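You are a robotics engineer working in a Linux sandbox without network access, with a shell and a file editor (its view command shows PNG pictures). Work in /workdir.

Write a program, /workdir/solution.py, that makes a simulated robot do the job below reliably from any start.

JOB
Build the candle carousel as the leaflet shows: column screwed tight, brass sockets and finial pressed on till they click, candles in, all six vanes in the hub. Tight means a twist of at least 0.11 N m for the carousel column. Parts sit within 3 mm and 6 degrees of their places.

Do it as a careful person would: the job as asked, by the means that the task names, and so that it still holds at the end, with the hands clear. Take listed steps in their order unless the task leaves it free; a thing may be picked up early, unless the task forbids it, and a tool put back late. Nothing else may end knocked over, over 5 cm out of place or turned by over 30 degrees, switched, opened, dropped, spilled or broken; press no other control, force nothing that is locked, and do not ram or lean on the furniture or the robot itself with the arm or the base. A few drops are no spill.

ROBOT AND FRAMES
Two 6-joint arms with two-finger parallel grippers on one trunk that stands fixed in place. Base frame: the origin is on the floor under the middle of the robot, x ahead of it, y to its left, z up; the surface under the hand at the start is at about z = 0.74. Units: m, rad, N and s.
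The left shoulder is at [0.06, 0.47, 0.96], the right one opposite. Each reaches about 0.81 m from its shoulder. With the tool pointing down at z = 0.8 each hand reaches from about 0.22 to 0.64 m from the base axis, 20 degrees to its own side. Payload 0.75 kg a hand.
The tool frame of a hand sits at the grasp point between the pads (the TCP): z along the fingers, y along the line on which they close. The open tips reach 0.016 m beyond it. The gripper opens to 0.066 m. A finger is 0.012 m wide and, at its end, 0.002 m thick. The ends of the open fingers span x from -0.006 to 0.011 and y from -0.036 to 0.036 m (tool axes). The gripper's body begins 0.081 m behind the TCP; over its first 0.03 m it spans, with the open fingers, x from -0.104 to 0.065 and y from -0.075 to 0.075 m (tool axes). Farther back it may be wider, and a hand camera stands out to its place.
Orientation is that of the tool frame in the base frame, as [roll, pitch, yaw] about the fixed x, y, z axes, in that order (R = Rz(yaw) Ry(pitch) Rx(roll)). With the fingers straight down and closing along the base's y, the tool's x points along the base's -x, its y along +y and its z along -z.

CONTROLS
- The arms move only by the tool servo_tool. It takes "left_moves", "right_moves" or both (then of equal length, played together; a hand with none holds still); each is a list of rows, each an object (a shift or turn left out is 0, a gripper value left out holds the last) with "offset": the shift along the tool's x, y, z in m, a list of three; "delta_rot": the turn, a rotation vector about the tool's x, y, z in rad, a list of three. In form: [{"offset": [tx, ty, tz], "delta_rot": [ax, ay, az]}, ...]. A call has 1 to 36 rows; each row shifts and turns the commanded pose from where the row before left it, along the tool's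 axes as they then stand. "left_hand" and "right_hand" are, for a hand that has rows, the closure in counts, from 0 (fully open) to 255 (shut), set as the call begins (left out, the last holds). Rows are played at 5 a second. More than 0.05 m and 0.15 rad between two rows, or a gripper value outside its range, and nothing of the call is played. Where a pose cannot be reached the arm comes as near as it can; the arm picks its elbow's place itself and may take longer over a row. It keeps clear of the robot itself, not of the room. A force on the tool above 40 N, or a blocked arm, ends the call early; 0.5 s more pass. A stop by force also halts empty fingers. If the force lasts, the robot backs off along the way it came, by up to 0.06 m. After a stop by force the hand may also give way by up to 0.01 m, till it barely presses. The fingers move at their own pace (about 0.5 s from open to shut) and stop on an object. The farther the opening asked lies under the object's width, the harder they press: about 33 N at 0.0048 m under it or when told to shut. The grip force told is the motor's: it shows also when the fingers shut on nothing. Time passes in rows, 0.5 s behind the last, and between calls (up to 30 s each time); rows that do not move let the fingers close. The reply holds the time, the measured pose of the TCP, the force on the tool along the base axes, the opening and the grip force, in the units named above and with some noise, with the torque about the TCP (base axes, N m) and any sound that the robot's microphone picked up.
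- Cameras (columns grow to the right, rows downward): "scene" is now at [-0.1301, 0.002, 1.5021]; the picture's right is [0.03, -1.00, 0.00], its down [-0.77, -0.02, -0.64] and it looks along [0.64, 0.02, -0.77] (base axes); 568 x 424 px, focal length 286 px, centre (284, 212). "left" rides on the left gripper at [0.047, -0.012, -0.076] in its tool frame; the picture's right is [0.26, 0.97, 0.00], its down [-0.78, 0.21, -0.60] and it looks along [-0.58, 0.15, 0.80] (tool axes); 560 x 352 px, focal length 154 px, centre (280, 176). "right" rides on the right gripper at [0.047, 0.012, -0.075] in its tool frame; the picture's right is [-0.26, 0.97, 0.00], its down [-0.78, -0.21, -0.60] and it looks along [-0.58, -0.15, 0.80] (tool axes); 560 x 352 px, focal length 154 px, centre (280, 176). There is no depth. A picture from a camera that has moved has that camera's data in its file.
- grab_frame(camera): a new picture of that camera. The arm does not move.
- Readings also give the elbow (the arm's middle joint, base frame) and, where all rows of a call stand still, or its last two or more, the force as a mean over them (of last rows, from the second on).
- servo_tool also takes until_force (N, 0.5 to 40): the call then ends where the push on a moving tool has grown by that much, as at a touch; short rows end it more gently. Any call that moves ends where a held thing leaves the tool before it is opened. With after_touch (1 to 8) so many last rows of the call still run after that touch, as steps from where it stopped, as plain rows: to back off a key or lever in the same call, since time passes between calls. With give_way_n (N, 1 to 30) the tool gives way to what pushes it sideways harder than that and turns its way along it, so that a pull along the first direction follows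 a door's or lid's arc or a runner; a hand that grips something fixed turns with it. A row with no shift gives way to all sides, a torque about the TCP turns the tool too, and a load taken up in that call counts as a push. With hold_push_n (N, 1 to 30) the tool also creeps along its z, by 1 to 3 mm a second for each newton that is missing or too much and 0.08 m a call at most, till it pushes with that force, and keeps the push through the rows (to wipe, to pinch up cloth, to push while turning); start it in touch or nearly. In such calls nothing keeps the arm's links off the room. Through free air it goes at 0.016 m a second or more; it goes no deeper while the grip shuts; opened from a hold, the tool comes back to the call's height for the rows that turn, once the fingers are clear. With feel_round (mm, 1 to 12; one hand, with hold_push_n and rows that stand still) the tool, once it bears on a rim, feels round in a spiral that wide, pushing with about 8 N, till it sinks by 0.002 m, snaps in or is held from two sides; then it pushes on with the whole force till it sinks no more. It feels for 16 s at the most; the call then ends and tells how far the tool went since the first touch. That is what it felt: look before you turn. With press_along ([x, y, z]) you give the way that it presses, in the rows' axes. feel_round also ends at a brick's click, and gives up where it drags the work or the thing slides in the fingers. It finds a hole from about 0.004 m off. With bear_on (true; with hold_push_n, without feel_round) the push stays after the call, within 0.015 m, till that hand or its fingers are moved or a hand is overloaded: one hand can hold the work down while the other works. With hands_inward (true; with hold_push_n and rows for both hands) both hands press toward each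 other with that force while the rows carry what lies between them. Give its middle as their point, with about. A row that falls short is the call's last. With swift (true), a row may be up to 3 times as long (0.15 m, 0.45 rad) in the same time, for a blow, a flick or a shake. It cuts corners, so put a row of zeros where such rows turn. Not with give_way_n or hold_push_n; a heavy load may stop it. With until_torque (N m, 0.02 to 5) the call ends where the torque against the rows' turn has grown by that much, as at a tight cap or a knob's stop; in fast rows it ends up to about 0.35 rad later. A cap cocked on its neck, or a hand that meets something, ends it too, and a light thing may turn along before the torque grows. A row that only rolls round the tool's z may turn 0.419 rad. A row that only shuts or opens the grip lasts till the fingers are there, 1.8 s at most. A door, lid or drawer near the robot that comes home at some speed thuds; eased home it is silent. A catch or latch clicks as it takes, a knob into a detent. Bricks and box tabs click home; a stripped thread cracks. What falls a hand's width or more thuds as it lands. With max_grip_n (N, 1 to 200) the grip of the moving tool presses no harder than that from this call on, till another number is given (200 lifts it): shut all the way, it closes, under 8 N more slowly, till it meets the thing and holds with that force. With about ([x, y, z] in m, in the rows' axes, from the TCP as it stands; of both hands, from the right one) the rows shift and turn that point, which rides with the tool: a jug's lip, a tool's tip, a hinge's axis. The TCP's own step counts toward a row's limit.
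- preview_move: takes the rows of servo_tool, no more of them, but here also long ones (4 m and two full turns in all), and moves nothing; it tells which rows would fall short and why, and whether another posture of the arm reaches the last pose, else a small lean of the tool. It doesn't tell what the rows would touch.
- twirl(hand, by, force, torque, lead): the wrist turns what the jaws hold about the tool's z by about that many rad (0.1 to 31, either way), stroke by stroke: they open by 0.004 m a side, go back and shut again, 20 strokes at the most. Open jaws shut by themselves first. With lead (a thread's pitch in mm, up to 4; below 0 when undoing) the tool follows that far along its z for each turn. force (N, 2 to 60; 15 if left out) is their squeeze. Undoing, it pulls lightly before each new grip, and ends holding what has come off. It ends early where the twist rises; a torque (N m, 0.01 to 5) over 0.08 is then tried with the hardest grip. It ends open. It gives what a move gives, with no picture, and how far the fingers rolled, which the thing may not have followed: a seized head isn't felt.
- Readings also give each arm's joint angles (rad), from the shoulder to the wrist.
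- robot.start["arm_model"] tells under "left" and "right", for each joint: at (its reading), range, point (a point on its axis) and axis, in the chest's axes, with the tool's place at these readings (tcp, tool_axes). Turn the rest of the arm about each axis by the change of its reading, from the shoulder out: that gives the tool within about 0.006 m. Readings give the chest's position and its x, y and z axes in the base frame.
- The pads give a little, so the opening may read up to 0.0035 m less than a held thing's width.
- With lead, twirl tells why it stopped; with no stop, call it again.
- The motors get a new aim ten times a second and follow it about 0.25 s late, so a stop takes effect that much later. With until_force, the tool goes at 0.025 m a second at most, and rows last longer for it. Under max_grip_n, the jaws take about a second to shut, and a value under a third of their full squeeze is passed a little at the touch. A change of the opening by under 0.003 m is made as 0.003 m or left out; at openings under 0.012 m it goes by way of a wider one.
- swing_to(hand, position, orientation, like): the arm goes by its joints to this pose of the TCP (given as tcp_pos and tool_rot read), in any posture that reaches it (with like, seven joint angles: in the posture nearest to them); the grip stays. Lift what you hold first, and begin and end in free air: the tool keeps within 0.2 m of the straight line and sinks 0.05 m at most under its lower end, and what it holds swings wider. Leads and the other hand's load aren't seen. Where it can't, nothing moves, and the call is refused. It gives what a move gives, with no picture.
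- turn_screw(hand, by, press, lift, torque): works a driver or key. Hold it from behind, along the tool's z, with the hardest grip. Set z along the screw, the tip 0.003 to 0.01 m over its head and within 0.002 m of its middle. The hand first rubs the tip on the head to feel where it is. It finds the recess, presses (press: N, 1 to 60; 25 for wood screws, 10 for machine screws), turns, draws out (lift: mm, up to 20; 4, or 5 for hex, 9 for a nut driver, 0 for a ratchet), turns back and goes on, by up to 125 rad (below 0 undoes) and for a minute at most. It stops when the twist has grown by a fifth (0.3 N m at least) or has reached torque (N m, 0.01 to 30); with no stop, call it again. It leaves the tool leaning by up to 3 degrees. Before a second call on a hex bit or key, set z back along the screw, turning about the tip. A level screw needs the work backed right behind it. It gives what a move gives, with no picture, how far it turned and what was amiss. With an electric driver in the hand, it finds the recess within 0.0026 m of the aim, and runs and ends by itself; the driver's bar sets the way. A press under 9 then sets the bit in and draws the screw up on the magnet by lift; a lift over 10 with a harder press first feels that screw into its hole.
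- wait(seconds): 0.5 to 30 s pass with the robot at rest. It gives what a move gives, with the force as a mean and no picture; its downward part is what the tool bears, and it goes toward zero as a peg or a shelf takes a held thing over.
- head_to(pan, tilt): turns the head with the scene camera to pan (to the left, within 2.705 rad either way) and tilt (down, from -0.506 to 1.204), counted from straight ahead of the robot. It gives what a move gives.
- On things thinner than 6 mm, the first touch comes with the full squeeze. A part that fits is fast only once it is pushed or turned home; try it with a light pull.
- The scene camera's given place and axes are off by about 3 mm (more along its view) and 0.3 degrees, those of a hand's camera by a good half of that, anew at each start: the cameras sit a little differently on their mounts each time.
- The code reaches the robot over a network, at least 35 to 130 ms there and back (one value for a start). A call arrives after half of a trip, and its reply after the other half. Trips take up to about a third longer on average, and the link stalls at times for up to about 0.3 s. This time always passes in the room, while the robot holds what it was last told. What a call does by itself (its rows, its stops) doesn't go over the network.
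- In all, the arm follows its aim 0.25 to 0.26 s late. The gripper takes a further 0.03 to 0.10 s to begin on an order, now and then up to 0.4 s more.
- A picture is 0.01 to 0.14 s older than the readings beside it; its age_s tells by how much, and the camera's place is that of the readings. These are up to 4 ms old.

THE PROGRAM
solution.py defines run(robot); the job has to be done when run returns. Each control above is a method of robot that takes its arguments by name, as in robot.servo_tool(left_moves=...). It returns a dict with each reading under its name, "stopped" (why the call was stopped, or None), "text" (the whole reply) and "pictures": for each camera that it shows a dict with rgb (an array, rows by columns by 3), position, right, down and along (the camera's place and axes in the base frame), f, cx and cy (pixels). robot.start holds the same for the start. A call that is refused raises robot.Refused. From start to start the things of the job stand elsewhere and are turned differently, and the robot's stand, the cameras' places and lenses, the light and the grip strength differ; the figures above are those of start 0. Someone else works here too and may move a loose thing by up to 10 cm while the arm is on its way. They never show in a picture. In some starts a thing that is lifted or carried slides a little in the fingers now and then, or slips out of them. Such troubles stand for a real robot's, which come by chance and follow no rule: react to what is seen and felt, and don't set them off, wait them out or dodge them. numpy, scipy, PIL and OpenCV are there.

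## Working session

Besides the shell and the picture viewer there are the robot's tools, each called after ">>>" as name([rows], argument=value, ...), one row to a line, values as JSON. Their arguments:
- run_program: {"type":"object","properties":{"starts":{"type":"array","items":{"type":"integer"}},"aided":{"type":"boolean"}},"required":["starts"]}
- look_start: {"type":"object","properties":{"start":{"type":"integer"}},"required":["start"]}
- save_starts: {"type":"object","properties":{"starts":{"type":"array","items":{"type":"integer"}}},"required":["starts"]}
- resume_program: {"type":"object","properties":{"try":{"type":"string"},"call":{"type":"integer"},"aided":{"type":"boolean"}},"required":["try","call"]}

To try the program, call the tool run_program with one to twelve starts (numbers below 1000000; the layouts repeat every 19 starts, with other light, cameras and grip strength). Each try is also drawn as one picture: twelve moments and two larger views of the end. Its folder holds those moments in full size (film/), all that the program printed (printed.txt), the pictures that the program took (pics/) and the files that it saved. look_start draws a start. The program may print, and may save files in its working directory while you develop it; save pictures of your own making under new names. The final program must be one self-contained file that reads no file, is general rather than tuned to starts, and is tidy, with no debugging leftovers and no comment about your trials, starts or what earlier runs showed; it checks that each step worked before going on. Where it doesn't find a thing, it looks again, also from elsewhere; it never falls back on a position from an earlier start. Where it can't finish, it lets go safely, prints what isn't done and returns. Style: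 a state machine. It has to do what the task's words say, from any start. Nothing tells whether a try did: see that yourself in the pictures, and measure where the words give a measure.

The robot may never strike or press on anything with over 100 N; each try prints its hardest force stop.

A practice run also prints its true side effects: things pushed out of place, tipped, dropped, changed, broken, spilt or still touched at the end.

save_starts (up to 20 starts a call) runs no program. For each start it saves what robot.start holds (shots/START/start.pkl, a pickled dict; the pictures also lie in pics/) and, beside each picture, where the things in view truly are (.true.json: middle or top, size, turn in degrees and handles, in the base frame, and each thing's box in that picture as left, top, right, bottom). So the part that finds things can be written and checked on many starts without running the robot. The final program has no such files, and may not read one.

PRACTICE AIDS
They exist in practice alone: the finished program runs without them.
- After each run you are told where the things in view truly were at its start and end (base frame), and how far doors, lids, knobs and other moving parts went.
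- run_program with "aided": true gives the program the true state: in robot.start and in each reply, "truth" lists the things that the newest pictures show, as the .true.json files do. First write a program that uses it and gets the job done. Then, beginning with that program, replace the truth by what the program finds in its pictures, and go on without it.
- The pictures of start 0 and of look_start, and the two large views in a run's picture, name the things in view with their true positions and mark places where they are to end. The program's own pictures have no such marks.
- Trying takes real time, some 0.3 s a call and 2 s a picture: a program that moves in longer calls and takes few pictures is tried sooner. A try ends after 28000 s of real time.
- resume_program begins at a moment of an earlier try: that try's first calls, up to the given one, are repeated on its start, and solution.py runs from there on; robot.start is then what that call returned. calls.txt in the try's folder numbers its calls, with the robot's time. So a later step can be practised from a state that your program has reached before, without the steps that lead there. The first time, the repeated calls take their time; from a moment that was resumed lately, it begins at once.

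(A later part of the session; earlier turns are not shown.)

```bash
cd /workdir/dev; cat m9_plan.py ma_bench.py
```

```text
# ---------------------------------------------------------------- planning

class Handling:
    """How one kind of part is held, lifted and set down. Lengths are given in mm, angles in degrees.

    holds: (pose between the pads in the part's frame, width, cost for mounting)
    rests: (direction that points down, cost) for setting it down between two grips
    """

    def __init__(self, holds, depth, steepest, rise, rests=(), squeeze=200, room=14, pace=1.0):
        self.holds, self.depth, self.steepest, self.rests = holds, depth / 1000, steepest, rests
        self.rise, self.squeeze, self.room, self.pace = rise / 1000, squeeze, room / 1000, pace


def at(x, z, roll=0, yaw=0):
    return turn(2, np.radians(yaw)) @ shift(x / 1000, 0, z / 1000) @ turn(0, np.radians(roll))


def tipped(degrees):
    return np.array([np.sin(np.radians(degrees)), 0, -np.cos(np.radians(degrees))])


HANDLING = {
    'foot': Handling([(at(0, 25, yaw=yaw), 8, 0) for yaw in range(0, 90, 15)], 4, 50, 24, pace=0.25),
    'column': Handling([(at(0, 45), 22, 0), (at(0, 70), 22, 0.4), (at(0, 124), 18, 1.5)], 7, 90, 30,
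                       [(tipped(91.2), 0.5), (-EZ, 1.5)]),
    'socket': Handling([(at(0, 20), 19.7, 0), (at(0, 2.5), 18, np.inf)], 4, 10, 25,
                       [(-EZ, 0), (tipped(57.2), 0.5), (tipped(109.4), 0.5)]),
    'candle': Handling([(at(0, 34), 13, 0), (at(0, 50), 13, 0.3)], 5, 60, 30, [(-EZ, 0.5), (tipped(90), 1)], squeeze=15),
    'hub': Handling([(at(0, 12, yaw=90), 47.7, 0)], 4, 40, 55, [(-EZ, 0), (EX, 2)], room=18),
    'vane': Handling([(at(14, 5.5), 9.8, 0), (at(25, 5.5), 9.8, 0.7), (at(25, 5.75, roll=90), 11.5, 4)], 4, 45, 28,
                     [((0.17, 0.47, -0.87), 0), ((0, -0.6, -0.8), 0.5), ((0.12, 0.74, -0.66), 1), ((-0.11, 0.99, -0.07), 2),
                      ((0, -0.22, 0.98), 3), ((-0.1, 0.8, 0.6), 3)]),
    'finial': Handling([(at(0, 9.5), 15.2, 0)], 4, 10, 40, [(-EZ, 0), (tipped(90), 1)]),
}


class Grips:
    """The tool poses for holding one kind of part, by class and by spin about the part's axis.
    The class stays the same while the part is held; the spin is free, as the part looks the same."""

    def __init__(self, gripper, kind):
        shape, handling = SHAPES[kind], HANDLING[kind]
        pitches = range(0, 181, 15) if shape.order != 1 else range(-170, 181, 10)
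        pads, rows = shift(handling.depth * EZ - Gripper.TIP), []
        for (hold, width, cost), pitch, side in itertools.product(handling.holds, pitches, (0, 1)):
            G = hold @ hand_pose(np.zeros(3), 0, np.radians(pitch), np.pi * side) @ pads
            local = apply(inv(G), shape.skin)
            local[:, 1] = abs(local[:, 1])
            if gripper.body(local).min() > 0.005 and gripper.finger_gap(local, width / 1000 + 0.003).min() > 0:
                steepness = abs(pitch) / handling.steepest
                rows.append((G, width / 1000, cost + 0.1 * side + steepness ** 2 if steepness <= 1 else np.inf))
        poses, self.widths, self.mounting = map(np.array, zip(*rows))
        spins = shape.order or 24
        self.poses = turn(2, 2 * np.pi * np.arange(spins) / spins) @ poses[:, None]
        self.openings = np.minimum(self.widths + handling.room, Gripper.WIDEST)
        self.outlines = np.array([np.vstack([finger[:4] for finger in gripper.fingers(opening)] + [gripper.bulk])
                                  for opening in self.openings])


def turned_like(poses, T):
    return T is not None and np.sum(poses[..., :3, :3] * T[:3, :3], (-1, -2)) > 2.95


class Leg:
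    """One carry: a hand takes a part with a grip and brings it to a pose, which may be its goal.
    With a rough grip the part may turn as the fingers close, so it is carried the way it lay."""

    def __init__(self, hand, grip, width, opening, cost, target=None, final=False):
        self.hand, self.grip, self.width, self.opening, self.cost = hand, grip, width, opening, cost
        self.target, self.final, self.rough = target, final, target is None


class Planner:
    """Finds the cheapest chain of carries that brings a part to a goal, setting it down twice at most."""

    BACK, EXTRA_LEG = 0.04, 2.5

    def __init__(self, rig, gripper, rng):
        self.chains, self.gripper, self.rng = [rig.chain[hand] for hand in HANDS], gripper, rng
        self.grips = {kind: Grips(gripper, kind) for kind in HANDLING}

    def stops(self, kind, tools):
        """The poses that must be in reach with these: themselves, backed off, and lifted."""
        return np.array([tools, tools @ shift(0, 0, -self.BACK), shift(0, 0, HANDLING[kind].rise) @ tools])

    def reach_costs(self, kind, poses, mat):
        """How awkward each grip is for each hand, with the part at each pose."""
        grips = self.grips[kind]
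        costs = np.full((len(poses), 2) + grips.poses.shape[:2], np.inf, np.float32)
        p, c, s = np.nonzero(np.einsum('pi,csi->pcs', poses[:, 2, :3], grips.poses[..., :3, 2]) < 0.1)
        tools = poses[p] @ grips.poses[c, s]
        margins = np.where(grips.outlines[0, :, 2] > 0, -0.0005, 0.005)
        clear = np.concatenate([np.all(heights(mat, apply(tools[k:k + 9000], grips.outlines[c[k:k + 9000]])) > margins, 1)
                                for k in range(0, len(tools) + 1, 9000)])
        p, c, s, tools = p[clear], c[clear], s[clear], tools[clear]
        slant = 0.6 * (np.arccos(-tools[:, 2, 2].clip(-1, 1)) / 0.8) ** 2 + 2 * tools[:, 2, 1] ** 2
        for k, chain in enumerate(self.chains):
            costs[p, k, c, s] = strain(chain, chain.inverse(self.stops(kind, tools))).mean(0) + slant
        return costs

    def crowding(self, kind, space, chain, tool, width, opening):
        """The cost of the little room that the hand has on its way to and from a grip."""
        gap = np.inf
        for size, tools in ((opening, tool @ shift(0, 0, np.linspace(0, -self.BACK, 4))),
                            (width, shift(0, 0, np.array([0, 0.5, 1]) * HANDLING[kind].rise) @ tool)):
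            for gap in itertools.accumulate(space.gaps(chain, chain.inverse(tools), size), min, initial=gap):
                if gap < 0.0009:
                    return np.inf
        return 0.002 / gap - 0.07

    def resting_places(self, kind, space, rests=None, most=700):
        """Poses on the mat with room around them, and their costs."""
        shape, n = SHAPES[kind], 12 * most
        downs, costs = map(np.array, zip(*(rests or HANDLING[kind].rests)))
        choice = self.rng.integers(len(downs), size=n)
        poses = turn(2, self.rng.uniform(-np.pi, np.pi, n)) @ laid(unit(downs))[choice]
        spots = self.rng.uniform(-1, 1, (n, 2)) * MAT_HALF - apply(poses, shape.middle)[:, :2]
        poses = shift(*spots.T, -(poses[:, 2, :3] @ shape.corners.T).min(1)) @ poses
        outline = apply(poses, shape.skin[::len(shape.skin) // 25])[..., :2]
        gaps = cKDTree(apply(inv(space.mat), space.points)[:, :2]).query(outline, distance_upper_bound=0.08)[0].min(1)
        keep = np.flatnonzero((gaps > 0.018) & np.all(abs(outline) < MAT_HALF, (1, 2)))[:most]
        return space.mat @ poses[keep], costs[choice[keep]] + 0.02 / gaps[keep]

    def plan(self, thing, goal, here, there=None, favour=None):
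        """The first carry toward a goal, or None. Given the room as it is going to be (`there`),
        the part is only set aside, to where it can be taken from then."""
        kind, T = thing.kind, thing.T
        if not thing.shape.order:
            T = T @ turn(2, np.arctan2(T[2, 1], T[2, 0]))
        poses, extra = np.array([T, goal]), np.zeros(0)
        costs = self.reach_costs(kind, poses, here.mat)
        costs[0] -= turned_like(T @ self.grips[kind].poses, favour)
        checked = set()
        steps, cost = (None, np.inf) if there else self.cheapest(kind, poses, costs, extra, checked, here, here)
        if cost > self.EXTRA_LEG + 1.5 and HANDLING[kind].rests and np.isfinite(costs[0]).any():
            places, extra = self.resting_places(kind, there or here)
            poses, costs = np.vstack([poses, places]), np.vstack([costs, self.reach_costs(kind, places, here.mat)])
            steps, cost = self.cheapest(kind, poses, costs, extra + self.EXTRA_LEG, checked, here, there or here)
        if steps is None:
            return None
        grips, ((_, k, c, s), (p, _, _, spin)) = self.grips[kind], steps[:2]
        self.steps = steps, poses, costs  #dev
        grip = inv(thing.T) @ T @ grips.poses[c, s]
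        return Leg(HANDS[k], grip, grips.widths[c], grips.openings[c], cost, poses[p] @ grips.poses[c, spin] @ inv(grip), p == 1)

    def cheapest(self, kind, poses, costs, extra, checked, here, there):
        """Steps (pose, hand, class, spin) from pose 0 to pose 1. Room is checked only for steps that look best."""
        grips, best, found = self.grips[kind], costs.min(-1), (None, np.inf)
        for attempt in range(3000):
            holding, lying = [best[1] + grips.mounting], [np.full(len(extra), np.inf)]
            for _ in range(2):
                lying.append((best[2:] + holding[-1]).min((1, 2)) + extra)
                via = (best[2:] + lying[-1][:, None, None]).min(0, initial=np.inf)
                holding.append(np.minimum(holding[0], via))
            if there is not here:
                holding[2] = via
            cost = np.min(best[0] + holding[2])
            if cost + 0.01 * attempt >= found[1]:
                break
            steps, p = [], 0
            for level in (2, 1, 0):
                k, c = np.unravel_index(np.argmin(best[p] + holding[level]), best[p].shape)
                direct = grips.mounting[c] if level < 2 or there is here else np.inf
                after = int(np.argmin(best[:, k, c] + np.r_[np.inf, direct, lying[level]]))
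                steps += [(n, k, c, costs[n, k, c].argmin()) for n in (p, after)]
                p = after
                if p == 1:
                    break
            for p, k, c, s in sorted(set(steps) - checked):
                if np.isfinite(cost):
                    checked.add((p, k, c, s))
                    more = self.crowding(kind, there if p else here, self.chains[k], poses[p] @ grips.poses[c, s],
                                         grips.widths[c], grips.openings[c])
                    costs[p, k, c, s] += more
                    cost, best[p, k, c] = cost + more, costs[p, k, c].min()
            if cost < found[1]:
                found = steps, cost
        return found

    def rough_plan(self, thing, space, favour=None):
        """A carry for a part that lies where no proper grip reaches it, or None."""
        rng, n, best = self.rng, 12000, None
        holds, widths, _ = map(np.array, zip(*HANDLING[thing.kind].holds))
        surface = apply(thing.T, thing.shape.skin)
        for hand, chain in zip(HANDS, self.chains):
            choice, depths = rng.integers(len(holds), size=n), rng.uniform(0.001, 0.005, n)
            azimuths = np.arctan2(*(thing.middle - chain.shoulder)[1::-1]) + rng.normal(0, 0.8, n)
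            tools = hand_pose((thing.T @ holds[choice])[:, :3, 3], azimuths, rng.uniform(0, 1, n), rng.uniform(-np.pi, np.pi, n))
            tools = tools @ shift(np.c_[rng.normal(0, 0.0015, (n, 2)), depths] - Gripper.TIP)
            openings = np.minimum(widths[choice] / 1000 + rng.uniform(0.006, 0.022, n), Gripper.WIDEST)
            skews = tools[:, :3, 1] @ thing.T[:3, 0 if thing.shape.order == 1 else 2]
            costs = strain(chain, chain.inverse(self.stops(thing.kind, tools))).mean(0) + 8 * skews ** 2 + 0.005 / depths
            costs -= 2 * turned_like(tools, favour)
            for side in (-0.5, 0.5):
                costs[heights(space.mat, apply(tools @ shift(0, side * openings, 0), Gripper.TIP)) < 0] = np.inf
            for k in np.argsort(costs)[:2500]:
                if costs[k] < (best.cost if best else np.inf):
                    local = apply(shift(0, 0, np.arange(3) * 0.005) @ inv(tools[k]), surface)
                    gap, width = self.gripper.finger_gap(local, openings[k]).min(), widths[choice[k]] / 1000
                    if gap > 0.0015:
                        cost = costs[k] + 0.003 / gap + self.crowding(thing.kind, space, chain, tools[k], width, openings[k])
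                        if cost < (best.cost if best else np.inf):
                            best = Leg(hand, inv(thing.T) @ tools[k], width, openings[k], cost)
        return best

    def target(self, kind, arm, leg, space, targets, costs=0.0):
        """The best of some poses for the part as the hand now holds it, or None."""
        tools = targets @ (inv(arm.load[1]) if arm.load else leg.grip)
        costs = costs + strain(arm.chain, arm.chain.inverse(self.stops(kind, tools))).mean(0) + 2 * tools[:, 2, 2] + 2
        best, least = None, np.inf
        for k in np.argsort(costs)[:60]:
            if costs[k] < least:
                cost = costs[k] + self.crowding(kind, space, arm.chain, tools[k], leg.width, leg.opening)
                best, least = (targets[k], cost) if cost < least else (best, least)
        return best

    def spot(self, thing, arm, leg, space):
        """A pose on the open mat, in easy reach, for a held part turned the way it lay; or None."""
        places, costs = self.resting_places(thing.kind, space, [(-thing.T[2, :3], 0)])
        far = np.maximum(norm((places[:, :3, 3] - arm.chain.shoulder)[:, :2]) - 0.46, 0)
        return self.target(thing.kind, arm, leg, space, places, 2 * costs + 15 * far)

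# ------------------------------------------------------ the things in view

FAMILIES = (('hub',), ('candle',), ('vane',), ('column',), ('socket', 'finial'))
UPRIGHT = (0.004, 0.004, 0.001, 0.003, 0.003, 0.1)


class Bench:
    """What is known of the things on the table, and the looking that keeps it so."""

    def __init__(self, body, rng):
        self.body, self.rng, self.palette = body, rng, Palette()
        self.mat, self.fixtures, self.loose = None, [], []
        self.parts = carousel(np.eye(4))
        self.foot, self.built = self.parts[0], self.parts[:1]

    def things(self, without=None):
        return [thing for thing in self.fixtures + self.built + self.loose if thing is not without]

    def space(self, without=None):
        return Space(self.body.gripper, self.mat, self.things(without))

    def around(self, thing):
        """The shapes and poses of the other things near one."""
        return [(other.shape, other.T) for other in self.things(thing)
                if other.shape.depth_outside(apply(inv(other.T), thing.middle)) < thing.shape.radius + 0.1]

    def missing(self):
        """The kinds of the parts whose whereabouts are not known."""
        kinds = collections.Counter(part.kind for part in self.parts)
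        kinds.subtract(thing.kind for thing in self.built + self.loose)
        return list(kinds.elements())

    def look_over(self, space, centre, half, count):
        """Pictures by both hands of a stretch of the table, given in the mat's frame."""
        low, high = np.maximum(centre - half, (-0.21, -0.48)), np.minimum(centre + half, (0.26, 0.58))
        spots = box(*(np.arange(a, b + 0.001, 0.03) for a, b in zip(low, high)), (0,))
        views = []
        for arm in sorted(self.body.arms.values(), key=lambda arm: arm is not self.body.busy):
            own = spots[spots[:, 1] * arm.chain.side < 0.12]
            if len(own) > 0.3 * len(spots):
                postures = lookouts(arm, space, apply(self.mat.T, own), count, self.rng, self.mat.T[2, 3] + 0.12)
                views += self.body.look_from(arm, postures, space)
        return views

    def survey(self):
        """Find the mat, calibrate the arms on pictures of it, and find what stands and lies there."""
        body, level = self.body, TABLE_HEIGHT + MAT_THICKNESS
        scene = View('scene', body.robot.grab_frame(camera='scene')['pictures']['scene'])
        fit = find_level(self.palette, [scene], SHAPES['mat'], shift(0.48, 0, level), (0.2, 0.35), 0.2, self.rng)
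        mat = self.mat = Thing('mat', fit.T)
        pixels = np.stack(np.meshgrid(*map(np.arange, scene.near.shape[::-1])), -1)
        scene.near[apply(inv(mat.T), scene.on_level(pixels, TABLE_HEIGHT))[..., 0] < -0.23] = 0
        racks = Thing('racks', np.eye(4), mat)
        self.fixtures = [racks, Thing('other kit', np.eye(4), mat), Thing('trunk', np.eye(4))]
        likely = [Thing('leaflet', shift(0.16, y, -MAT_THICKNESS), mat) for y in (-0.15, 0.15)] \
            + [Thing('candle', T, mat) for T in RACK_PLACES['candle']]
        views = self.look_over(Space(body.gripper, mat, self.fixtures + likely), np.zeros(2), 1.0, 14)
        body.rig.calibrate([scene] + views)
        mat.place = levelled(refine(mat.shape, mat.T, views, reach=(12, 9, 7, 5, 4, 3, 2), spread=(0.02, 0.05)).T, level)
        self.palette.balance([scene] + views, mat)
        self.find_foot(views)
        polish(body.rig, [scene] + views, [[mat, racks], [self.foot]])
        for arm in body.arms.values():
            arm.goal = arm.q
        guess = mat.T @ shift(0.23, 0, -MAT_THICKNESS)
        fit = find_level(self.palette, [scene] + views, SHAPES['leaflet'], guess, (0.1, 0.35), 0.3, self.rng)
        self.fixtures.append(Thing('leaflet', fit.T))
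        self.search(views, np.zeros(2), 1.0)

    def find_foot(self, views):
        fit = find_level(self.palette, views, self.foot.shape, self.mat.T, (0.2, 0.35), 0, self.rng)
        T = turn_to_pins(self.palette, views, fit.T)
        self.foot.place = levelled(alike(T, self.foot.T, 4), self.mat.T[2, 3])

    def searcher(self, views, centre, half, without=None):
        low, high = np.maximum(centre - half, (-0.24, -0.6)), np.minimum(centre + half, (0.29, 0.58))
        corners = apply(self.mat.T, box(*zip(low, high), (-0.009, 0.051)))
        return Search(self.palette, views, self.mat, self.things(without), corners.min(0), corners.max(0), self.rng)

    def search(self, views, centre, half):
        """Look for the missing parts within a stretch of the table."""
        search = self.searcher(views, centre, half)
        for family in FAMILIES:
            kinds = [kind for kind in self.missing() if kind in family]
            if kinds:
                seeds = [(kinds[0], self.mat.T @ T) for T in RACK_PLACES.get(kinds[0], ())]
                fits = search.find(kinds, seeds)
                self.loose += [Thing(fit.kind, fit.T) for fit in fits]
                log('found', [(fit.kind, round(fit.worth, 2)) for fit in fits], 'of', len(kinds))  #dev

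    def seek(self, place, half, count):
        """Take new pictures around a place, and look in them for the missing parts."""
        centre = apply(inv(self.mat.T), place)[:2]
        self.search(self.look_over(self.space(), centre, half, count), centre, half + 0.05)

    def refit(self, thing, views):
        """Bring a loose part's pose up to date from close pictures; false if they do not show it there."""
        if thing is self.foot:
            return self.refit_built(thing, views)
        search = self.searcher(views, apply(inv(self.mat.T), thing.middle)[:2], thing.shape.radius + 0.035, thing)
        fits = [search.fit(thing.kind, thing.T[None], ())]
        if fits[0].worth < 1.3 or thing.shape.radius < 0.03:
            fits += [search.fit(thing.kind, search.guesses(thing.shape, cells, [1000, 700, 500, 500]))
                     for cells in itertools.islice(search.leads(thing.shape), 1)]
        fit = max(fits, key=lambda fit: fit.worth + 0.02 * (fit is fits[0]))
        log('refit', thing.kind, [round(f.worth, 2) for f in fits], change(thing.T, fit.T, thing.shape))  #dev
        note('refit', views, [(thing.shape, fit.T)])  #dev
        if fit.worth > 0.9:
            thing.place = alike(fit.T, thing.T, thing.shape.order)
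        return fit.worth > 0.9

    def fit_built(self, part, views, spin=0.0):
        """A fit for a part of the carousel about where it should be."""
        return refine(part.shape, part.T @ turn(2, spin), views, self.around(part), reach=(5, 4, 3, 2, 1.5, 1.2), spread=UPRIGHT)

    def turn_to_match(self, host, views):
        """Turn the foot or the hub, by steps that leave it looking the same, till what it carries is where it is seen."""
        def score(place):
            host.place = place
            return sum(fit.score * min(fit.seen, 100) for fit in (self.fit_built(part, views) for part in riders))

        riders, order = [part for part in self.built if part.host is host and part.kind != 'column'], host.shape.order
        host.place = max(host.place @ turn(2, 2 * np.pi * np.arange(order if len(riders) < order else 1) / order), key=score)

    def refit_built(self, part, views):
        """Bring the carousel's pose up to date from close pictures of one of its parts; false if they do not show it."""
        self.foot.place = levelled(self.foot.T, self.mat.T[2, 3])
        spins = np.linspace(-0.45, 0.45, 7) if part.kind == 'hub' else [0]
        fit = max((self.fit_built(part, views, spin) for spin in spins), key=lambda fit: fit.score)
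        log('built', part.kind, round(fit.score, 2), round(fit.seen), change(part.T, fit.T, part.shape), truth(Thing(part.kind, fit.T)))  #dev
        note('built', views, [(part.shape, fit.T)])  #dev
        if fit.score < 0.35:
            return False
        self.foot.place = shift(fit.T[:3, 3] - part.T[:3, 3]) @ self.foot.T
        if part.shape.order:
            part.place = part.place @ inv(part.T) @ alike(part.T, fit.T, 0)
        if part is self.foot:  #dev
            log('pins', self.palette.agreement(views, apply(part.T, ring(62, 22, 8, phase=np.pi / 4) / 1000))[:, 4].round(2), deg(rotvec(inv(part.T) @ alike(turn_to_pins(self.palette, views, part.T), part.T, 4))[2]))  #dev
        if part.kind == 'hub':
            self.turn_to_match(part, views)
        return True

    def refind_carousel(self):
        """Look for the carousel anew, with the turn of its foot and its hub, and strike off what is not on it."""
        space, centre = self.space(), self.foot.middle
        arm = self.body.busy or min(self.body.arms.values(), key=lambda arm: norm(arm.chain.shoulder - centre))
        targets = np.vstack([centre + ring(0.1, 0, 8)] + [part.middle for part in self.built])
        views = self.body.look_from(arm, lookouts(arm, space, targets, 6, self.rng, centre[2] + 0.1, 0.028), space)
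        self.find_foot(views)
        self.turn_to_match(self.foot, views)
        for part in self.built[:]:
            if part.shape.order > 1:
                self.refit_built(part, views)
            fit = self.fit_built(part, views)
            log('audit', part.kind, round(fit.score, 2), round(fit.seen), change(part.T, fit.T, part.shape), truth(part))  #dev
            if part.host and (part.host not in self.built or fit.score < 0.2 and fit.seen > 30):
                self.built.remove(part)
        note('audit', views, [(part.shape, part.T) for part in self.built])  #dev
```

```bash
cd /workdir/dev; sed -n 1,260p mb_job.py
```

```text
# ---------------------------------------------------------------- building

class Fitting:
    """How a part goes home (mm): its leading point's height in its own frame, how far above its
    seat it first meets its host and comes to rest, and from how far off it still finds its way.
    A part that clicks has a ledge, at this height, for the fingertips to press on."""

    def __init__(self, lead, touch, rest, capture, ledge=0):
        self.lead, self.touch, self.rest, self.capture = lead / 1000 * EZ, touch / 1000, rest / 1000, capture / 1000
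        self.ledge, self.clicks = ledge / 1000, ledge > 0


FITTING = {'column': Fitting(0, 11.5, 5, 1.3), 'socket': Fitting(0, 6.2, 0, 1.3, ledge=10.3),
           'candle': Fitting(0, 14.6, 0, 1.1), 'hub': Fitting(0, 40.3, 0, 1.8),
           'vane': Fitting(-13, 13, 0, 1.1), 'finial': Fitting(0, 10.3, 0, 1.2, ledge=21)}


class Hunch:
    """Where a hole may lie about its mark, given the places where it was not."""

    STEP = 0.00025

    def __init__(self, capture, vague):
        self.capture, self.grid = capture, (np.moveaxis(np.indices((65, 65)), 0, -1) - 32) * self.STEP
        apart = np.sum((self.grid @ np.linalg.inv(0.0007 ** 2 * np.eye(2) + np.outer(vague, vague))) * self.grid, -1)
        self.odds = (1 + apart / 3) ** -2.5

    def best(self):
        chance = ndimage.gaussian_filter(self.odds, 0.6 * self.capture / self.STEP)
        return self.grid.reshape(-1, 2)[chance.argmax()]

    def rule_out(self, place):
        self.odds *= 1 - 0.9 / (1 + (norm(self.grid - place) / self.capture) ** 6)


class Builder:
    """The state machine. Each state is a method that gives the next state."""

    def __init__(self, robot):
        self.rng = np.random.default_rng(0)
        self.body = Body(robot, self.rng)
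        self.bench, self.planner = Bench(self.body, self.rng), Planner(self.body.rig, self.body.gripper, self.rng)
        self.model, self.sited, self.tight = None, False, False
        self.part = self.slot = self.leg = self.arm = None
        self.ghost, self.cleared, self.views = [], [], []
        self.last_seen, self.searches, self.attempts = None, 0, collections.Counter()

    def run(self, state=None):
        state = state or self.survey
        for step in itertools.count():
            checkpoint(self, state)  #dev
            self.attempts[state.__name__] += 1
            if self.attempts[state.__name__] > 18 or step > 900:
                state = self.finish
            try:
                state = state()
            except (Trouble, self.body.robot.Refused) as trouble:
                print(f'{state.__name__}: {trouble}')
                log('TROUBLE', trouble)  #dev
                state = None if state == self.finish else self.recover
            if state is None:
                break
        undone = [part.kind for part in self.bench.parts if part not in self.bench.built]
        undone += [] if self.tight else ['tightening the column']
        print('Not done: ' + ', '.join(undone) if undone else 'The carousel is built.')

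    def progress(self):
        self.attempts.clear()
        return self.choose

    # ---- deciding

    def survey(self):
        for arm in self.body.arms.values():
            arm.resync()
            arm.follow(arm.sweep(arm.goal, self.body.waiting_posture(arm)), opening=0.03)
        self.bench.survey()
        return self.choose

    def seek(self):
        """Look for missing parts: first where one was last seen, then all over the table."""
        self.searches += 1
        if self.last_seen is not None and self.searches < 3:
            self.bench.seek(self.last_seen, 0.06 + 0.06 * self.searches, 5)
        else:
            self.bench.seek(self.bench.mat.T[:3, 3], 1.0, 12)
        return self.finish if self.bench.missing() and self.searches > 5 else self.choose

    def choose_site(self):
        """Pick a place on the mat for the foot where one arm reaches all round the carousel."""
        bench = self.bench
        places = apply(bench.mat.T, box(np.linspace(-0.085, 0.075, 17), np.arange(-0.21, 0.021, 0.01), (0,)))
        loose = np.array([thing.middle for thing in bench.loose])
        points = [apply(thing.T, thing.shape.skin[::5])[:, :2] for thing in bench.loose]
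        crowd = sum(np.clip((0.135 - cKDTree(p).query(places[:, :2])[0]) / 0.035, 0, 1) for p in points)
        options = []
        for arm in self.body.arms.values():
            away = (places - arm.chain.shoulder)[:, :2]
            far = np.clip((norm((loose - arm.chain.shoulder)[:, :2]) - 0.58) / 0.08, 0, 1).sum()
            cost = (np.maximum(norm(away) - 0.49, 0) / 0.03) ** 2 + crowd + 0.7 * far + 3 * norm(places - bench.foot.T[:3, 3])
            options += zip(cost, shift(places) @ turn(2, np.arctan2(away[:, 1], away[:, 0])))
        space = Space(self.body.gripper, bench.mat, bench.fixtures)
        for _, T in sorted(options, key=lambda option: option[0]):
            if self.planner.plan(bench.foot, T, space):
                log('site', mm(apply(inv(bench.mat.T), T[:3, 3])), [round(norm((T[:3, 3] - a.chain.shoulder)[:2]), 3) for a in self.body.arms.values()])  #dev
                self.model = carousel(T)
                return self.choose
        raise Trouble('the foot is out of reach')

    def room_to_be(self):
        """The room around the part in hand, with the carousel as it will stand when its turn comes."""
        return Space(self.body.gripper, self.bench.mat, self.bench.things(self.part) + self.ghost)

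    def plan(self, favour=None, rough=False):
        here = self.bench.space(self.part)
        self.leg = self.planner.plan(self.part, self.slot.T, here, self.room_to_be() if self.ghost else None, favour)
        if rough and self.leg is None:
            self.leg = self.planner.rough_plan(self.part, here, favour)
        if self.leg:
            self.arm = self.body.arms[self.leg.hand]
        log('plan', self.part.kind, 'aside' if self.ghost else '', describe(self))  #dev
        return self.leg is not None

    def in_the_way(self, part):
        """Sets up the moving of a part if the carousel would cover it or keep the hand from it."""
        self.part, self.slot = part, next(slot for slot in self.model if slot.kind == part.kind)
        self.ghost = self.model[:self.model.index(self.slot)]
        distance = norm((apply(part.T, part.shape.skin) - self.model[0].T[:3, 3])[:, :2]).min()
        if distance < 0.1 or distance > 0.3:
            return distance < 0.1
        spaces = [Space(self.body.gripper, self.bench.mat, self.bench.fixtures + ghost) for ghost in (self.ghost, [])]
        with_it = self.planner.plan(part, self.slot.T, spaces[0])
        without = with_it and with_it.cost > 3 and self.planner.plan(part, self.slot.T, spaces[1])
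        return not with_it or bool(without) and with_it.cost > without.cost + 3

    def clear_site(self):
        """Set aside what is in the way, then bring the foot to its site."""
        for part in self.bench.loose:
            if part not in self.cleared:
                if not self.in_the_way(part):
                    self.cleared.append(part)
                elif self.plan(rough=True):
                    return self.approach
        self.part, self.slot, self.ghost = self.bench.foot, self.model[0], []
        return self.approach if self.plan() else self.choose_site

    def choose(self):
        """Decide what comes next in the leaflet's order."""
        bench = self.bench
        slots = [part for part in bench.parts if part not in bench.built]
        parts = [part for part in bench.loose if slots and part.kind == slots[0].kind]
        self.tight &= bench.parts[1] in bench.built
        if bench.missing() and (self.searches < 3 or not parts):
            return self.seek
        if not self.sited:
            return self.clear_site if self.model else self.choose_site
        if not self.tight and bench.parts[1] in bench.built:
            return self.screw
        if not slots:
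            return self.inspect
        near = min((arm.chain.shoulder for arm in self.body.arms.values()), key=lambda p: norm(p - bench.foot.middle))
        slots = sorted((slot for slot in slots if slot.kind == slots[0].kind), key=lambda slot: -norm(slot.middle - near))
        parts.sort(key=lambda part: (part is not self.part) * norm(part.middle - bench.foot.middle))
        self.ghost = []
        for rough, self.slot, self.part in itertools.product((False, True), slots[:2], parts):
            if self.plan(rough=rough):
                return self.approach
        raise Trouble(f'no way to take a {self.slot.kind}')

    # ---- taking

    def approach(self):
        """Look at the part from close by, and plan its grip anew on what is seen."""
        bench, arm, part, before = self.bench, self.arm, self.part, self.part.T @ self.leg.grip
        space = bench.space()
        marks = apply(before, Gripper.TIP + box(*[(-0.012, 0.012)] * 2, (-0.005,)))
        self.views = self.body.look_from(arm, glances(arm, space, before @ shift(0, 0, -0.03), marks, 3, self.rng), space)
        if not self.views:
            raise Trouble('no room to look at it')
        if not bench.refit(part, self.views):
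            return self.lose(part.middle)
        if not self.plan(before, rough=part is not bench.foot):
            return self.choose
        move = inv(before) @ part.T @ self.leg.grip
        alike_ = self.arm is arm and norm(move[:3, 3]) < 0.025 and norm(rotvec(move)) < 0.7
        return self.grasp if alike_ or self.attempts['approach'] % 3 == 0 else self.approach

    def lose(self, place):
        """The part is not where it was thought to be."""
        self.last_seen, self.searches = place, 0
        if self.part is self.bench.foot:
            self.bench.built[:1] = [self.part]
            self.bench.refind_carousel()
        elif self.part in self.bench.loose:
            self.bench.loose.remove(self.part)
        return self.choose

    def grasp(self):
        bench, arm, part, leg = self.bench, self.arm, self.part, self.leg
        tool = part.T @ leg.grip
        self.body.travel(arm, arm.chain.inverse(tool @ shift(0, 0, -Planner.BACK)), bench.space(), opening=leg.opening)
        arm.ease(tool @ shift(0, 0, -0.02), tool @ shift(0, 0, -0.008))
        view = arm.look()
        fit = refine(part.shape, part.T, self.views + [view], bench.around(part), reach=(2, 1.5, 1.2), spread=(0.002, 0.015))
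        own = refine(part.shape, fit.T, [view], bench.around(part), reach=(1.5,), spread=(1e-4, 0.002))
        log('close', round(fit.score, 2), round(own.score, 2), change(part.T, fit.T, part.shape))  #dev
        note('close', [view], [(part.shape, fit.T)])  #dev
        if own.score < 0.3 and own.seen > 15:
            arm.glide(tool @ shift(0, 0, -Planner.BACK))
            return self.approach
        T = fit.T
        miss = arm.settle(T @ leg.grip, within=(0.001, 0.001, 0.025), tries=6)
        planned, held = inv(leg.grip), inv(arm.T) @ T
        arm.rest(6, opening=0, max_grip_n=HANDLING[part.kind].squeeze)
        log('shut', mm(miss[:3]), 'width', mm(arm.opening), mm(leg.width))  #dev
        if arm.empty or not (leg.rough or -0.004 < arm.opening - leg.width < 0.0015):
            raise Trouble(f'the fingers did not close on the {part.kind} as meant')
        x, _, z = apply(held @ leg.grip, Gripper.TIP)
        arm.load = part.shape, shift(x, 0, z) @ turn(1, rotvec(held @ leg.grip)[1]) @ shift(-Gripper.TIP) @ planned
        arm.pace, arm.heard = HANDLING[part.kind].pace, ''
        (bench.built if part is bench.foot else bench.loose).remove(part)
        arm.glide(shift(0, 0, HANDLING[part.kind].rise) @ T @ leg.grip, 0.008, rest=2)
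        self.check_grip(arm.look())
        return self.mount if leg.final and part is not bench.foot else self.set_down

    def check_grip(self, view):
        """Follow any sliding of the held part between the fingers."""
        arm, (shape, held) = self.arm, self.arm.load
        if arm.empty:
            raise Trouble(f'the {self.part.kind} has left the fingers')
        lens = copy.copy(view)
        lens.T, lens.hiders = arm.seat, []
        fit = refine(shape, held, [lens], reach=(4, 3, 2, 1.5, 1.2), spread=(0.001, 0.0001, 0.001, 0.003, 0.02, 0.003))
        log('held', round(fit.score, 2), round(fit.seen), change(held, fit.T, shape), 'w', mm(arm.opening), truth(Thing(self.part.kind, arm.T @ fit.T)))  #dev
        note('held', [lens], [(shape, fit.T), (shape, held)])  #dev
        if fit.score > 0.35:
            arm.load = shape, fit.T

    # ---- putting

    def let_go(self):
        arm = self.arm
        arm.nudge(np.zeros(6), rest=1)
        T = arm.T @ arm.load[1]
        arm.rest(4, opening=self.leg.opening, max_grip_n=200)
        arm.load = None
        return T

    def back_off(self):
        self.arm.glide(self.arm.T @ shift(0, 0, -Planner.BACK), 0.01)

    def set_down(self):
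        """Put the held part on the mat: where it was planned, else wherever there is room."""
        bench, arm, part, leg = self.bench, self.arm, self.part, self.leg
        space = bench.space()
        target = None if leg.target is None else self.planner.target(part.kind, arm, leg, space, leg.target[None])
        if target is None and part is not bench.foot:
            target = self.planner.spot(part, arm, leg, self.room_to_be())
        if target is None:
```

```bash
cd /workdir/dev; sed -n 261,500p mb_job.py; cat hooks.py sol.sh mk.sh ds.py
```

```text
            target = part.T
        self.body.travel(arm, arm.chain.inverse(shift(0, 0, HANDLING[part.kind].rise) @ target @ inv(arm.load[1])), space, rest=2)
        self.check_grip(arm.look())
        tool = target @ inv(arm.load[1])
        arm.ease(shift(0, 0, 0.011) @ tool, shift(0, 0, 0.004) @ tool)
        arm.settle(shift(0, 0, 0.003) @ tool, within=(0.004, 0.002, 0.025), tries=4)
        end = arm.sink(Gripper.TIP, apply(tool, Gripper.TIP)[2] - 0.0005)
        log('down', mm(end - apply(tool, Gripper.TIP)))  #dev
        part.place = shift(*(self.let_go()[:2, 3] - target[:2, 3]), 0) @ target
        (bench.built if part is bench.foot else bench.loose).insert(0, part)
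        self.back_off()
        if part is bench.foot:
            self.sited = leg.target is not None
            return self.progress()
        return self.progress() if self.ghost and not leg.rough else self.choose

    def aim(self, space):
        """The pose in which the held part is to be mounted: in its slot, else in another free one. None if there is none."""
        bench, order = self.bench, self.slot.shape.order or 48
        for self.slot in [self.slot] + [slot for slot in bench.parts if slot.kind == self.slot.kind and slot not in bench.built]:
            goal = self.planner.target(self.slot.kind, self.arm, self.leg, space, self.slot.T @ turn(2, 2 * np.pi * np.arange(order) / order))
            if goal is not None and self.slot.host in bench.built:
                return goal
        return None

    def mount(self):
        """Find the held part's place by sight, then feel for it."""
        bench, arm, fitting = self.bench, self.arm, FITTING[self.slot.kind]
        space, rise = bench.space(), shift(0, 0, HANDLING[self.slot.kind].rise)
        goal = self.aim(space)
        if goal is None or self.attempts['mount'] % 4 == 0:
            self.leg.target = None
            return self.set_down
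        marks = apply(goal, fitting.lead + fitting.touch * EZ + ring(0.009, 0, 6))
        views = self.body.look_from(arm, glances(arm, space, rise @ goal @ inv(arm.load[1]), marks, 3, self.rng), space)
        if not views:
            raise Trouble('no room to look at its place')
        self.check_grip(views[-1])
        if not bench.refit_built(self.slot.host, views):
            bench.refind_carousel()
            return self.mount
        if norm(apply(goal, self.slot.shape.middle) - self.slot.middle) > 0.012:
            return self.mount
        goal = alike(self.slot.T, goal, self.slot.shape.order)
        self.body.travel(arm, arm.chain.inverse(rise @ goal @ inv(arm.load[1])), bench.space())
        lever = norm(apply(arm.load[1], fitting.lead) - Gripper.TIP)
        hunch = Hunch(fitting.capture, np.cross(arm.T[:3, 1], EZ)[:2] * (0.0005 + 0.012 * lever))
        arm.ease(shift(0, 0, fitting.touch + 0.006) @ goal @ inv(arm.load[1]))
        mark = apply(goal, fitting.lead)
        for _ in range(5):
            tool, point, aim = goal @ inv(arm.load[1]), apply(arm.load[1], fitting.lead), np.r_[hunch.best(), fitting.touch]
            way = arm.rates(point)[:3, 1]
            arm.settle(shift(aim + 0.0025 * way / way[2]) @ tool, point)
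            reached = arm.sink(point, mark[2] + fitting.touch - 0.0045) - mark
            log('peck', mm(aim[:2]), mm(reached), 'tool', mm(reached * [1, 1, 0] @ tool[:3, :3]))  #dev
            if (self.press_home if self.slot.kind == 'socket' else self.slide_home)(shift(*reached[:2], 0) @ goal, reached[2]):
                return self.release
            hunch.rule_out(reached[:2])
            arm.glide(shift(*reached[:2], fitting.touch + 0.004) @ goal @ inv(arm.load[1]), 0.006, rest=1)
        arm.glide(rise @ goal @ inv(arm.load[1]), 0.01)
        return self.mount

    def slide_home(self, goal, height):
        """Take a part that has come down to this height on to its seat; false if it has not found its way."""
        arm, fitting = self.arm, FITTING[self.slot.kind]
        tool, point, seat = goal @ inv(arm.load[1]), apply(arm.load[1], fitting.lead), apply(goal, fitting.lead)[2]
        if height > fitting.touch - 0.003:
            return False
        while height > fitting.rest + 0.007:
            level = max(height - 0.008, fitting.rest + 0.004)
            arm.settle(shift(0, 0, level) @ tool, point, (0.001, 0.002, 0.03), tries=2)
            height = apply(arm.T, point)[2] - seat
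            log('slide', mm(level), mm(apply(arm.T, point) - apply(tool, point)), arm.force)  #dev
            if height > level + 0.005:
                break
        height = arm.sink(point, seat + fitting.rest - 0.001)[2] - seat
        log('sunk', mm(height), arm.force)  #dev
        return fitting.clicks or height < fitting.touch - 0.005

    def press_home(self, goal, _):
        """Let the fingertips slide down on to a socket's flange, and press; false if it stays on top of its pin."""
        arm, (shape, held), ledge = self.arm, self.arm.load, FITTING['socket'].ledge * EZ
        arm.rest(2, max_grip_n=6)
        arm.press(apply(goal @ inv(held), Gripper.TIP) * [1, 1, 0] + apply(goal, ledge) * EZ, 30)
        if arm.heard or apply(arm.T, Gripper.TIP)[2] < apply(goal, ledge)[2] + 0.0025:
            return True
        arm.rest(4, max_grip_n=200)
        arm.load = shape, shift((Gripper.TIP - apply(held, ledge)) * EZ) @ held
        return False

    def release(self):
        slot = self.slot
        self.bench.built.append(slot)
        T = self.let_go()
        if slot.kind == 'hub':
            slot.place = alike(slot.place, inv(slot.host.T) @ T, 0)
        self.back_off()
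        return self.check

    def check(self):
        """See that the part stays in its place with the fingers off."""
        bench, arm, slot, fitting = self.bench, self.arm, self.slot, FITTING[self.slot.kind]
        space = bench.space()
        views = self.body.look_from(arm, glances(arm, space, arm.T, apply(slot.T, slot.shape.probes[0][::6]), 2, self.rng), space)
        views = views or [arm.look()]
        if slot.kind in ('hub', 'vane'):
            bench.refit_built(slot if slot.kind == 'hub' else slot.host, views)
        expected = shift(0, 0, fitting.rest) @ slot.T
        fit = max((refine(slot.shape, shift(0, 0, height) @ expected, views, bench.around(slot), reach=(4, 3, 2, 1.5, 1.2), spread=(0.003, 0.06))
                   for height in np.arange(0, fitting.touch - fitting.rest, 0.004)), key=lambda fit: fit.score - 5 * fit.T[2, 3])
        log('check', slot.kind, round(fit.score, 2), round(fit.seen), change(expected, fit.T, slot.shape), arm.heard, truth(slot))  #dev
        note('check', views, [(slot.shape, fit.T)])  #dev
        self.part, off = Thing(slot.kind, fit.T), fit.T[:3, 3] - expected[:3, 3]
        if arm.heard and fitting.clicks:
            return self.progress()
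        if fit.score > 0.3 and norm(off[:2]) < 0.004:
            if not fitting.clicks and off[2] < 0.0022:
                return self.progress()
            if self.attempts['check'] % 3:
                return self.reseat
        bench.built.remove(slot)
        bench.refind_carousel()
        if fit.score > 0.45:
            bench.loose.append(self.part)
        self.last_seen, self.searches = slot.middle, 0
        return self.choose

    def reseat(self):
        """Press home a part that sits high or askew in its place."""
        arm, slot, leg, fitting = self.arm, self.slot, self.leg, FITTING[self.slot.kind]
        order, lean = slot.shape.order or 48, unit(self.part.T[:3, 2] * [1, 1, 0])
        poses = shift(self.part.T[:3, 3] - slot.T[:3, 3]) @ slot.T @ turn(2, 2 * np.pi * np.arange(order) / order)
        T = self.planner.target(slot.kind, arm, leg, self.bench.space(slot), poses, -0.3 * abs((poses @ leg.grip)[:, :3, 1] @ lean))
        if T is None:
            raise Trouble(f'no room to press the {slot.kind}')
        tool, opening = T @ leg.grip, leg.opening
        if slot.kind == 'finial':
            tool, opening = shift(0, 0, T[2, 3] + fitting.ledge + 0.003 - apply(tool, Gripper.TIP)[2]) @ tool, 0.009
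        self.body.travel(arm, arm.chain.inverse(tool @ shift(0, 0, -Planner.BACK)), self.bench.space(), opening=opening)
        arm.ease(tool @ shift(0, 0, -0.02), tool @ shift(0, 0, -0.008))
        arm.settle(tool, within=(0.0006, 0.001, 0.02))
        if slot.kind != 'finial':
            arm.rest(8, opening=0, max_grip_n=6)
        log('reseat', mm(arm.opening), abs(tool[:3, 1] @ lean), truth(slot))  #dev
        arm.press(apply(tool, Gripper.TIP), 30 if fitting.clicks else 7)
        arm.rest(4, opening=leg.opening, max_grip_n=200)
        self.back_off()
        return self.check

    # ---- screwing

    def screw(self):
        """Turn the column down from above, stroke by stroke, till the twist has risen and stays up."""
        bench, column = self.bench, self.bench.parts[1]
        arm = self.arm = min(self.body.arms.values(), key=lambda arm: norm(arm.chain.shoulder - column.middle))
        space, side = bench.space(), arm.chain.side

        def grip(height, roll):
            q = arm.chain.inverse(column.T @ hand_pose(height * EZ))
            return arm.chain.forward(np.r_[q[:5], side * roll])

        above = grip(0.215, -2.6)
        views = self.body.look_from(arm, glances(arm, space, above, apply(column.T, ring(0.012, 0.12, 6)), 3, self.rng), space)
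        fit = refine(column.shape, shift(0, 0, 0.003) @ column.T, views, bench.around(column), reach=(6, 4, 3, 2, 1.5, 1.2),
                     spread=(0.004, 0.004, 0.004, 0.02, 0.02, 0.1))
        log('column', round(fit.score, 2), change(column.T, fit.T, column.shape))  #dev
        note('column', views, [(column.shape, fit.T)])  #dev
        if fit.score < 0.35:
            bench.refind_carousel()
            return self.screw
        bench.foot.place = shift(*(fit.T[:2, 3] - column.T[:2, 3]), 0) @ bench.foot.T
        self.body.travel(arm, arm.chain.inverse(above), space, opening=0.046)
        height, twists = 0.11 + fit.T[2, 3] - column.T[2, 3], [0.03]
        arm.ease(grip(height + 0.05, -2.6), grip(height + 0.025, -2.6), grip(height + 0.003, -2.6))
        for stroke in range(9):
            arm.settle(grip(height, -2.6), np.zeros(3), (0.0007, 0.002, 0.02))
            arm.rest(6, opening=0, max_grip_n=24 if stroke < 6 else 200)
            if not 0.018 < arm.opening < 0.029:
                raise Trouble('the fingers did not close on the column')
            roll, high = -2.6, 0
            while roll < 2.79 and high < 3:
                roll = min(2.8, roll + (0.25 if high else 0.6 if stroke > 2 else 1.35))
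                height = arm.T[2, 3] - column.T[2, 3]
                arm.roll(grip(height, roll), 6)
                twist = (arm.reply[arm.hand + '_wrist_torque'][2] + arm.rest()[arm.hand + '_wrist_torque'][2]) / 2
                rise = twist - min(np.median(twists), 0.05)
                high = 3 if rise > 0.22 else high + 1 if rise > 0.13 else 0
                twists.append(twist)
            log('stroke', stroke, mm(height), mm(arm.opening), mm(arm.T[:2, 3] - column.T[:2, 3]), np.round(twists[-9:], 2))  #dev
            arm.nudge(np.zeros(6), rest=1)
            arm.rest(3, opening=0.044)
            self.tight = high == 3
            if self.tight:
                break
            height = max(0.11, height)
            arm.follow(arm.sweep(arm.goal, arm.chain.inverse(grip(height + 0.002, -2.6))))
            arm.resync()
        arm.glide(shift(0, 0, 0.1) @ arm.T, 0.015)
        bench.refind_carousel()
        return self.progress() if self.tight else self.choose

    # ---- ending

    def inspect(self):
        """See that everything is still on the carousel."""
        self.bench.refind_carousel()
        self.last_seen, self.searches = self.bench.foot.middle, 0
        return self.choose if self.bench.missing() else self.finish

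    def recover(self):
        """After a mishap: get clear, and carry on with the part if it is still held."""
        arm = self.body.busy
        if arm is None or self.model is None and not self.bench.loose:
            return self.choose if self.bench.loose else self.survey
        arm.resync()
        if arm.load:
            arm.rest(5, opening=0)
            if arm.heard:
                return self.release
            if not arm.empty:
                with contextlib.suppress(Trouble):
                    arm.glide(shift(0, 0, 0.6 * HANDLING[self.part.kind].rise) @ arm.T, 0.01)
                arm.rest(2, max_grip_n=HANDLING[self.part.kind].squeeze)
                return self.mount if self.leg.final and self.part is not self.bench.foot else self.set_down
        dropped, arm.load = arm.load, None
        arm.rest(3, opening=min(max(arm.opening, self.leg.width if dropped else 0) + 0.012, Gripper.WIDEST), max_grip_n=200)
        with contextlib.suppress(Trouble):
            arm.glide(arm.T @ shift(0, 0, -0.03), 0.01)
        return self.lose(apply(arm.T, Gripper.TIP)) if dropped else self.choose

    def finish(self):
        """Put down what is still held, and take the hand out of the way."""
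        if self.arm and self.arm.load:
            self.leg.target = None
            self.set_down()
        self.body.park(self.bench.space())


def run(robot):
    Builder(robot).run()
"""dev hooks, injected into lib"""
import pickle, time, os, sys, io
import numpy as np, cv2
import lib
from lib import *
from sheet import sheet
exec(open('/workdir/dev/rec.py').read().replace("if extra: print(","if extra: log("))
class G: robot=None; f=None; t0=time.time(); quiet=False; stop=None; pics=True; echo=False; skip=()
def log(*a):
    if G.f is None: G.f=open('log.txt','a')
    line=f"{getattr(G.robot,'n',0)} "+' '.join(str(x) for x in a).replace('np.float64','').replace('  ',' ').replace('[ ','[')
    G.f.write(line+'\n'); G.f.flush()
    if G.echo: print(line)
def change(A,B,shape):
    if not shape.order: B=alike(B,A,0)
    return f"d{mm(B[:3,3]-A[:3,3])} r{deg(rotvec(B@inv(A)))}"
def draw(view,items,scale=3,centre=None,size=60):
    c=view.project(apply(items[0][1],items[0][0].middle) if centre is None else centre)[0]
    M=np.array([[scale,0,scale*(size-c[0])],[0,scale,scale*(size-c[1])]],float)
    im=cv2.warpAffine(view.rgb,M,(int(2*size*scale),)*2,flags=cv2.INTER_CUBIC)
    for k,(sh,T) in list(enumerate(items))[::-1]:
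        X,px,*_=seen_edges(sh,T,view,[],most=200)
        for p in px@M[:,:2].T+M[:,2]: cv2.circle(im,tuple(np.rint(p*16).astype(int)),8,[(0,255,255),(255,0,255),(0,255,0),(80,80,255)][k%4],-1,cv2.LINE_AA,4)
    return im
def note(tag,views,items):
    if not G.pics or not views: return
    os.makedirs('n',exist_ok=True); ims=[]
    for v in views[:4]:
        sh,T=items[0]; c=apply(T,sh.middle); size=float(np.clip(1.25*sh.radius*v.f/max(norm(c-v.eye),.03),40,170)); ims.append(draw(v,items,150/size,c,size))
    sheet(ims,4 if len(ims)>3 else len(ims),f"n/{G.robot.n:04d}_{tag}.jpg")
def describe(B):
    if not B.leg: return 'NONE'
    if B.leg.rough: L=B.leg; W=B.part.T@L.grip; return f"ROUGH {L.hand} {L.cost:.1f} @{mm(apply(inv(B.bench.mat.T),B.part.middle)[:2])} open {mm(L.opening)} lean {deg(angle_between(W[:3,2],-EZ))} y {L.grip[:3,1].round(2)}"
    steps,poses,costs=B.planner.steps; g=B.planner.grips[B.part.kind]; o=[]
    for p,k,c,s in steps:
        W=poses[p]@g.poses[c,s]
        o.append(f"{'LR'[k]}{deg(angle_between(W[:3,2],-EZ)):.0f}"+('' if p==1 else f"@{mm(apply(inv(B.bench.mat.T),poses[p][:3,3])[:2]).round().astype(int)}t{deg(angle_between(poses[p][:3,2],EZ)):.0f}")+f"({costs[p,k,c,s]:.1f})")
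    return f"{B.leg.cost:.1f} w{mm(B.leg.width)} "+' '.join(o)
class Pk(pickle.Pickler):
    def persistent_id(s,o):
        if isinstance(o,Shape): return ('shape',[k for k,v in SHAPES.items() if v is o][0])
        if o is G.robot and o is not None: return ('robot',)
        if isinstance(o,Gripper): return ('gripper',)
        if isinstance(o,Planner): return ('planner',)
def dump(B,state,path):
    keep=[(a.depths,) for a in B.body.arms.values()]
    for a in B.body.arms.values(): a.depths={}
    for v in getattr(B,'views',[]): v.cache={}
    with open(path,'wb') as f: Pk(f).dump((B,state,G.robot.n))
    for a,k in zip(B.body.arms.values(),keep): a.depths=k[0]
def restore(path,robot):
    g=Gripper()
    class Un(pickle.Unpickler):
        def persistent_load(s,i): return SHAPES[i[1]] if i[0]=='shape' else {'robot':robot,'gripper':g,'planner':None}[i[0]]
    B,state,n=Un(open(path,'rb')).load(); [a.__dict__.setdefault('pace',1.0) for a in B.body.arms.values()]; B.planner=Planner(B.body.rig,g,B.rng)
    if robot is not None: robot.n=n
    G.robot=robot
    return B,state
def checkpoint(B,state):
    name=state.__name__; log('==',name,B.part.kind if B.part else '',f'{time.time()-G.t0:.0f}s')
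    if name in('choose','mount','screw','inspect','recover') and G.pics: os.makedirs('s',exist_ok=True); dump(B,name,f's/{G.robot.n:04d}_{name}.pkl')
    if name=='choose' and B.sited and int(os.getcwd().split('start')[-1].split('/')[0] if 'start' in os.getcwd() else -1) in G.skip:
        be=B.bench; be.parts=[p for p in be.parts if p.kind not in('socket','candle')]
    if G.stop and G.stop(B,name): raise Stop()
class Stop(Exception): pass
def truth(thing):
    L=[t for t in getattr(G.robot,'truth',None) or [] if thing.kind in t['name'].split()[-1]]
    if not L: return ''
    t=min(L,key=lambda t:norm(np.array(t['centre'])-thing.middle))
    return f"TRUE d{mm(np.array(t['centre'])-thing.middle)} tilt {t['tilt']}/{deg(angle_between(thing.T[:3,2],EZ)):.0f}"+(f" yaw {t['yaw']:.0f}/{deg(np.arctan2(thing.T[1,0],thing.T[0,0])):.0f}" if thing.shape.order else '')
for k in ('truth','log','note','change','describe','checkpoint','mm','deg'): setattr(lib,k,globals()[k])
def start(robot,path=None,stop=None):
    G.robot=robot=Recorder(robot,1 if path else 0); G.stop=stop
    try:
        if path: B,state=restore('/workdir/runs/'+path,robot); B.run(getattr(B,state))
        else: Builder(robot).run()
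    except Stop: print('stopped at',robot.n)
    print('calls',robot.n,f'{time.time()-G.t0:.0f}s cpu {time.process_time():.0f}s')
#!/bin/bash
# sol.sh [checkpoint|-] [max troubles] [stop expr]: installs a dev solution with a frozen copy of the library
cd /workdir/dev; ./mk.sh; python3 -c "import lib" || exit 1
P=None; [ -n "$1" ] && [ "$1" != "-" ] && P="'$1'"
cat > /workdir/solution.py <<EOT
import sys; sys.path.insert(0,'/workdir/dev')
from hooks import *
count=[0]; G.skip=[$SKIP]
def stop(B,name):
    count[0]+=name in('recover','seek')
    return count[0]>${2:-3} or (${3:-False})
def run(robot): start(robot,$P,stop)
EOT
#!/bin/bash
# builds lib.py from the parts
cd /workdir/dev; cat m[0-9]_*.py m[a-j]_*.py 2>/dev/null > lib.py; true
"""datasets of recorded views"""
from hooks import *
import glob
G.pics=False; G.f=open('/dev/null','w')
class Stub:
    def __init__(s,r): s.r=r
    def grab_frame(s,camera): return s.r
def events(run,tag,count):
    """yields (n,B,views,truth,line) for log lines starting with tag"""
    L={}
    for l in open(f'/workdir/runs/{run}/log.txt'):
        if l.split(' ',1)[-1].startswith(tag): L.setdefault(int(l.split()[0]),l.strip())
    ck=sorted(glob.glob(f'/workdir/runs/{run}/s/*.pkl')); ns=[int(os.path.basename(c)[:4]) for c in ck]
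    f=open(f'/workdir/runs/{run}/calls.pkl','rb'); i=-1; pics=[]; last=None
    while L and i<max(L):
        try: n,k,r=pickle.load(f)
        except Exception: break
        i+=1
        if not isinstance(r,dict): continue
        if 'left_tcp_pos' in r: last=r
        if n=='grab_frame': pics=pics[-13:]+[(k['camera'],r,last)]
        if i in L:
            js=[j for j in range(len(ns)) if ns[j]<i or (tag=='held' and ns[j]==i and 'mount' in ck[j])]
            B,st=restore(ck[js[-1]],None); views=[]; B.state=st
            for cam,r,rep in pics[-count:]:
                p=r['pictures'][cam]
                if p['rgb'].ndim<3: p['rgb']=cv2.imdecode(p['rgb'],cv2.IMREAD_COLOR)
                arm=B.body.arms[cam]; arm.note(rep); arm.robot=Stub(r)
                if rep[cam+'_grip_force']<3: arm.load=None
                views.append(arm.look()); arm.robot=None
            tr={}
            for _,r,rep in pics[-count:]:
                for t in (r.get('truth') or rep['truth']): tr[(t['name'],tuple(np.round(np.array(t['centre'])/.004)))]=t
            yield i,B,views,list(tr.values()),L[i]
```

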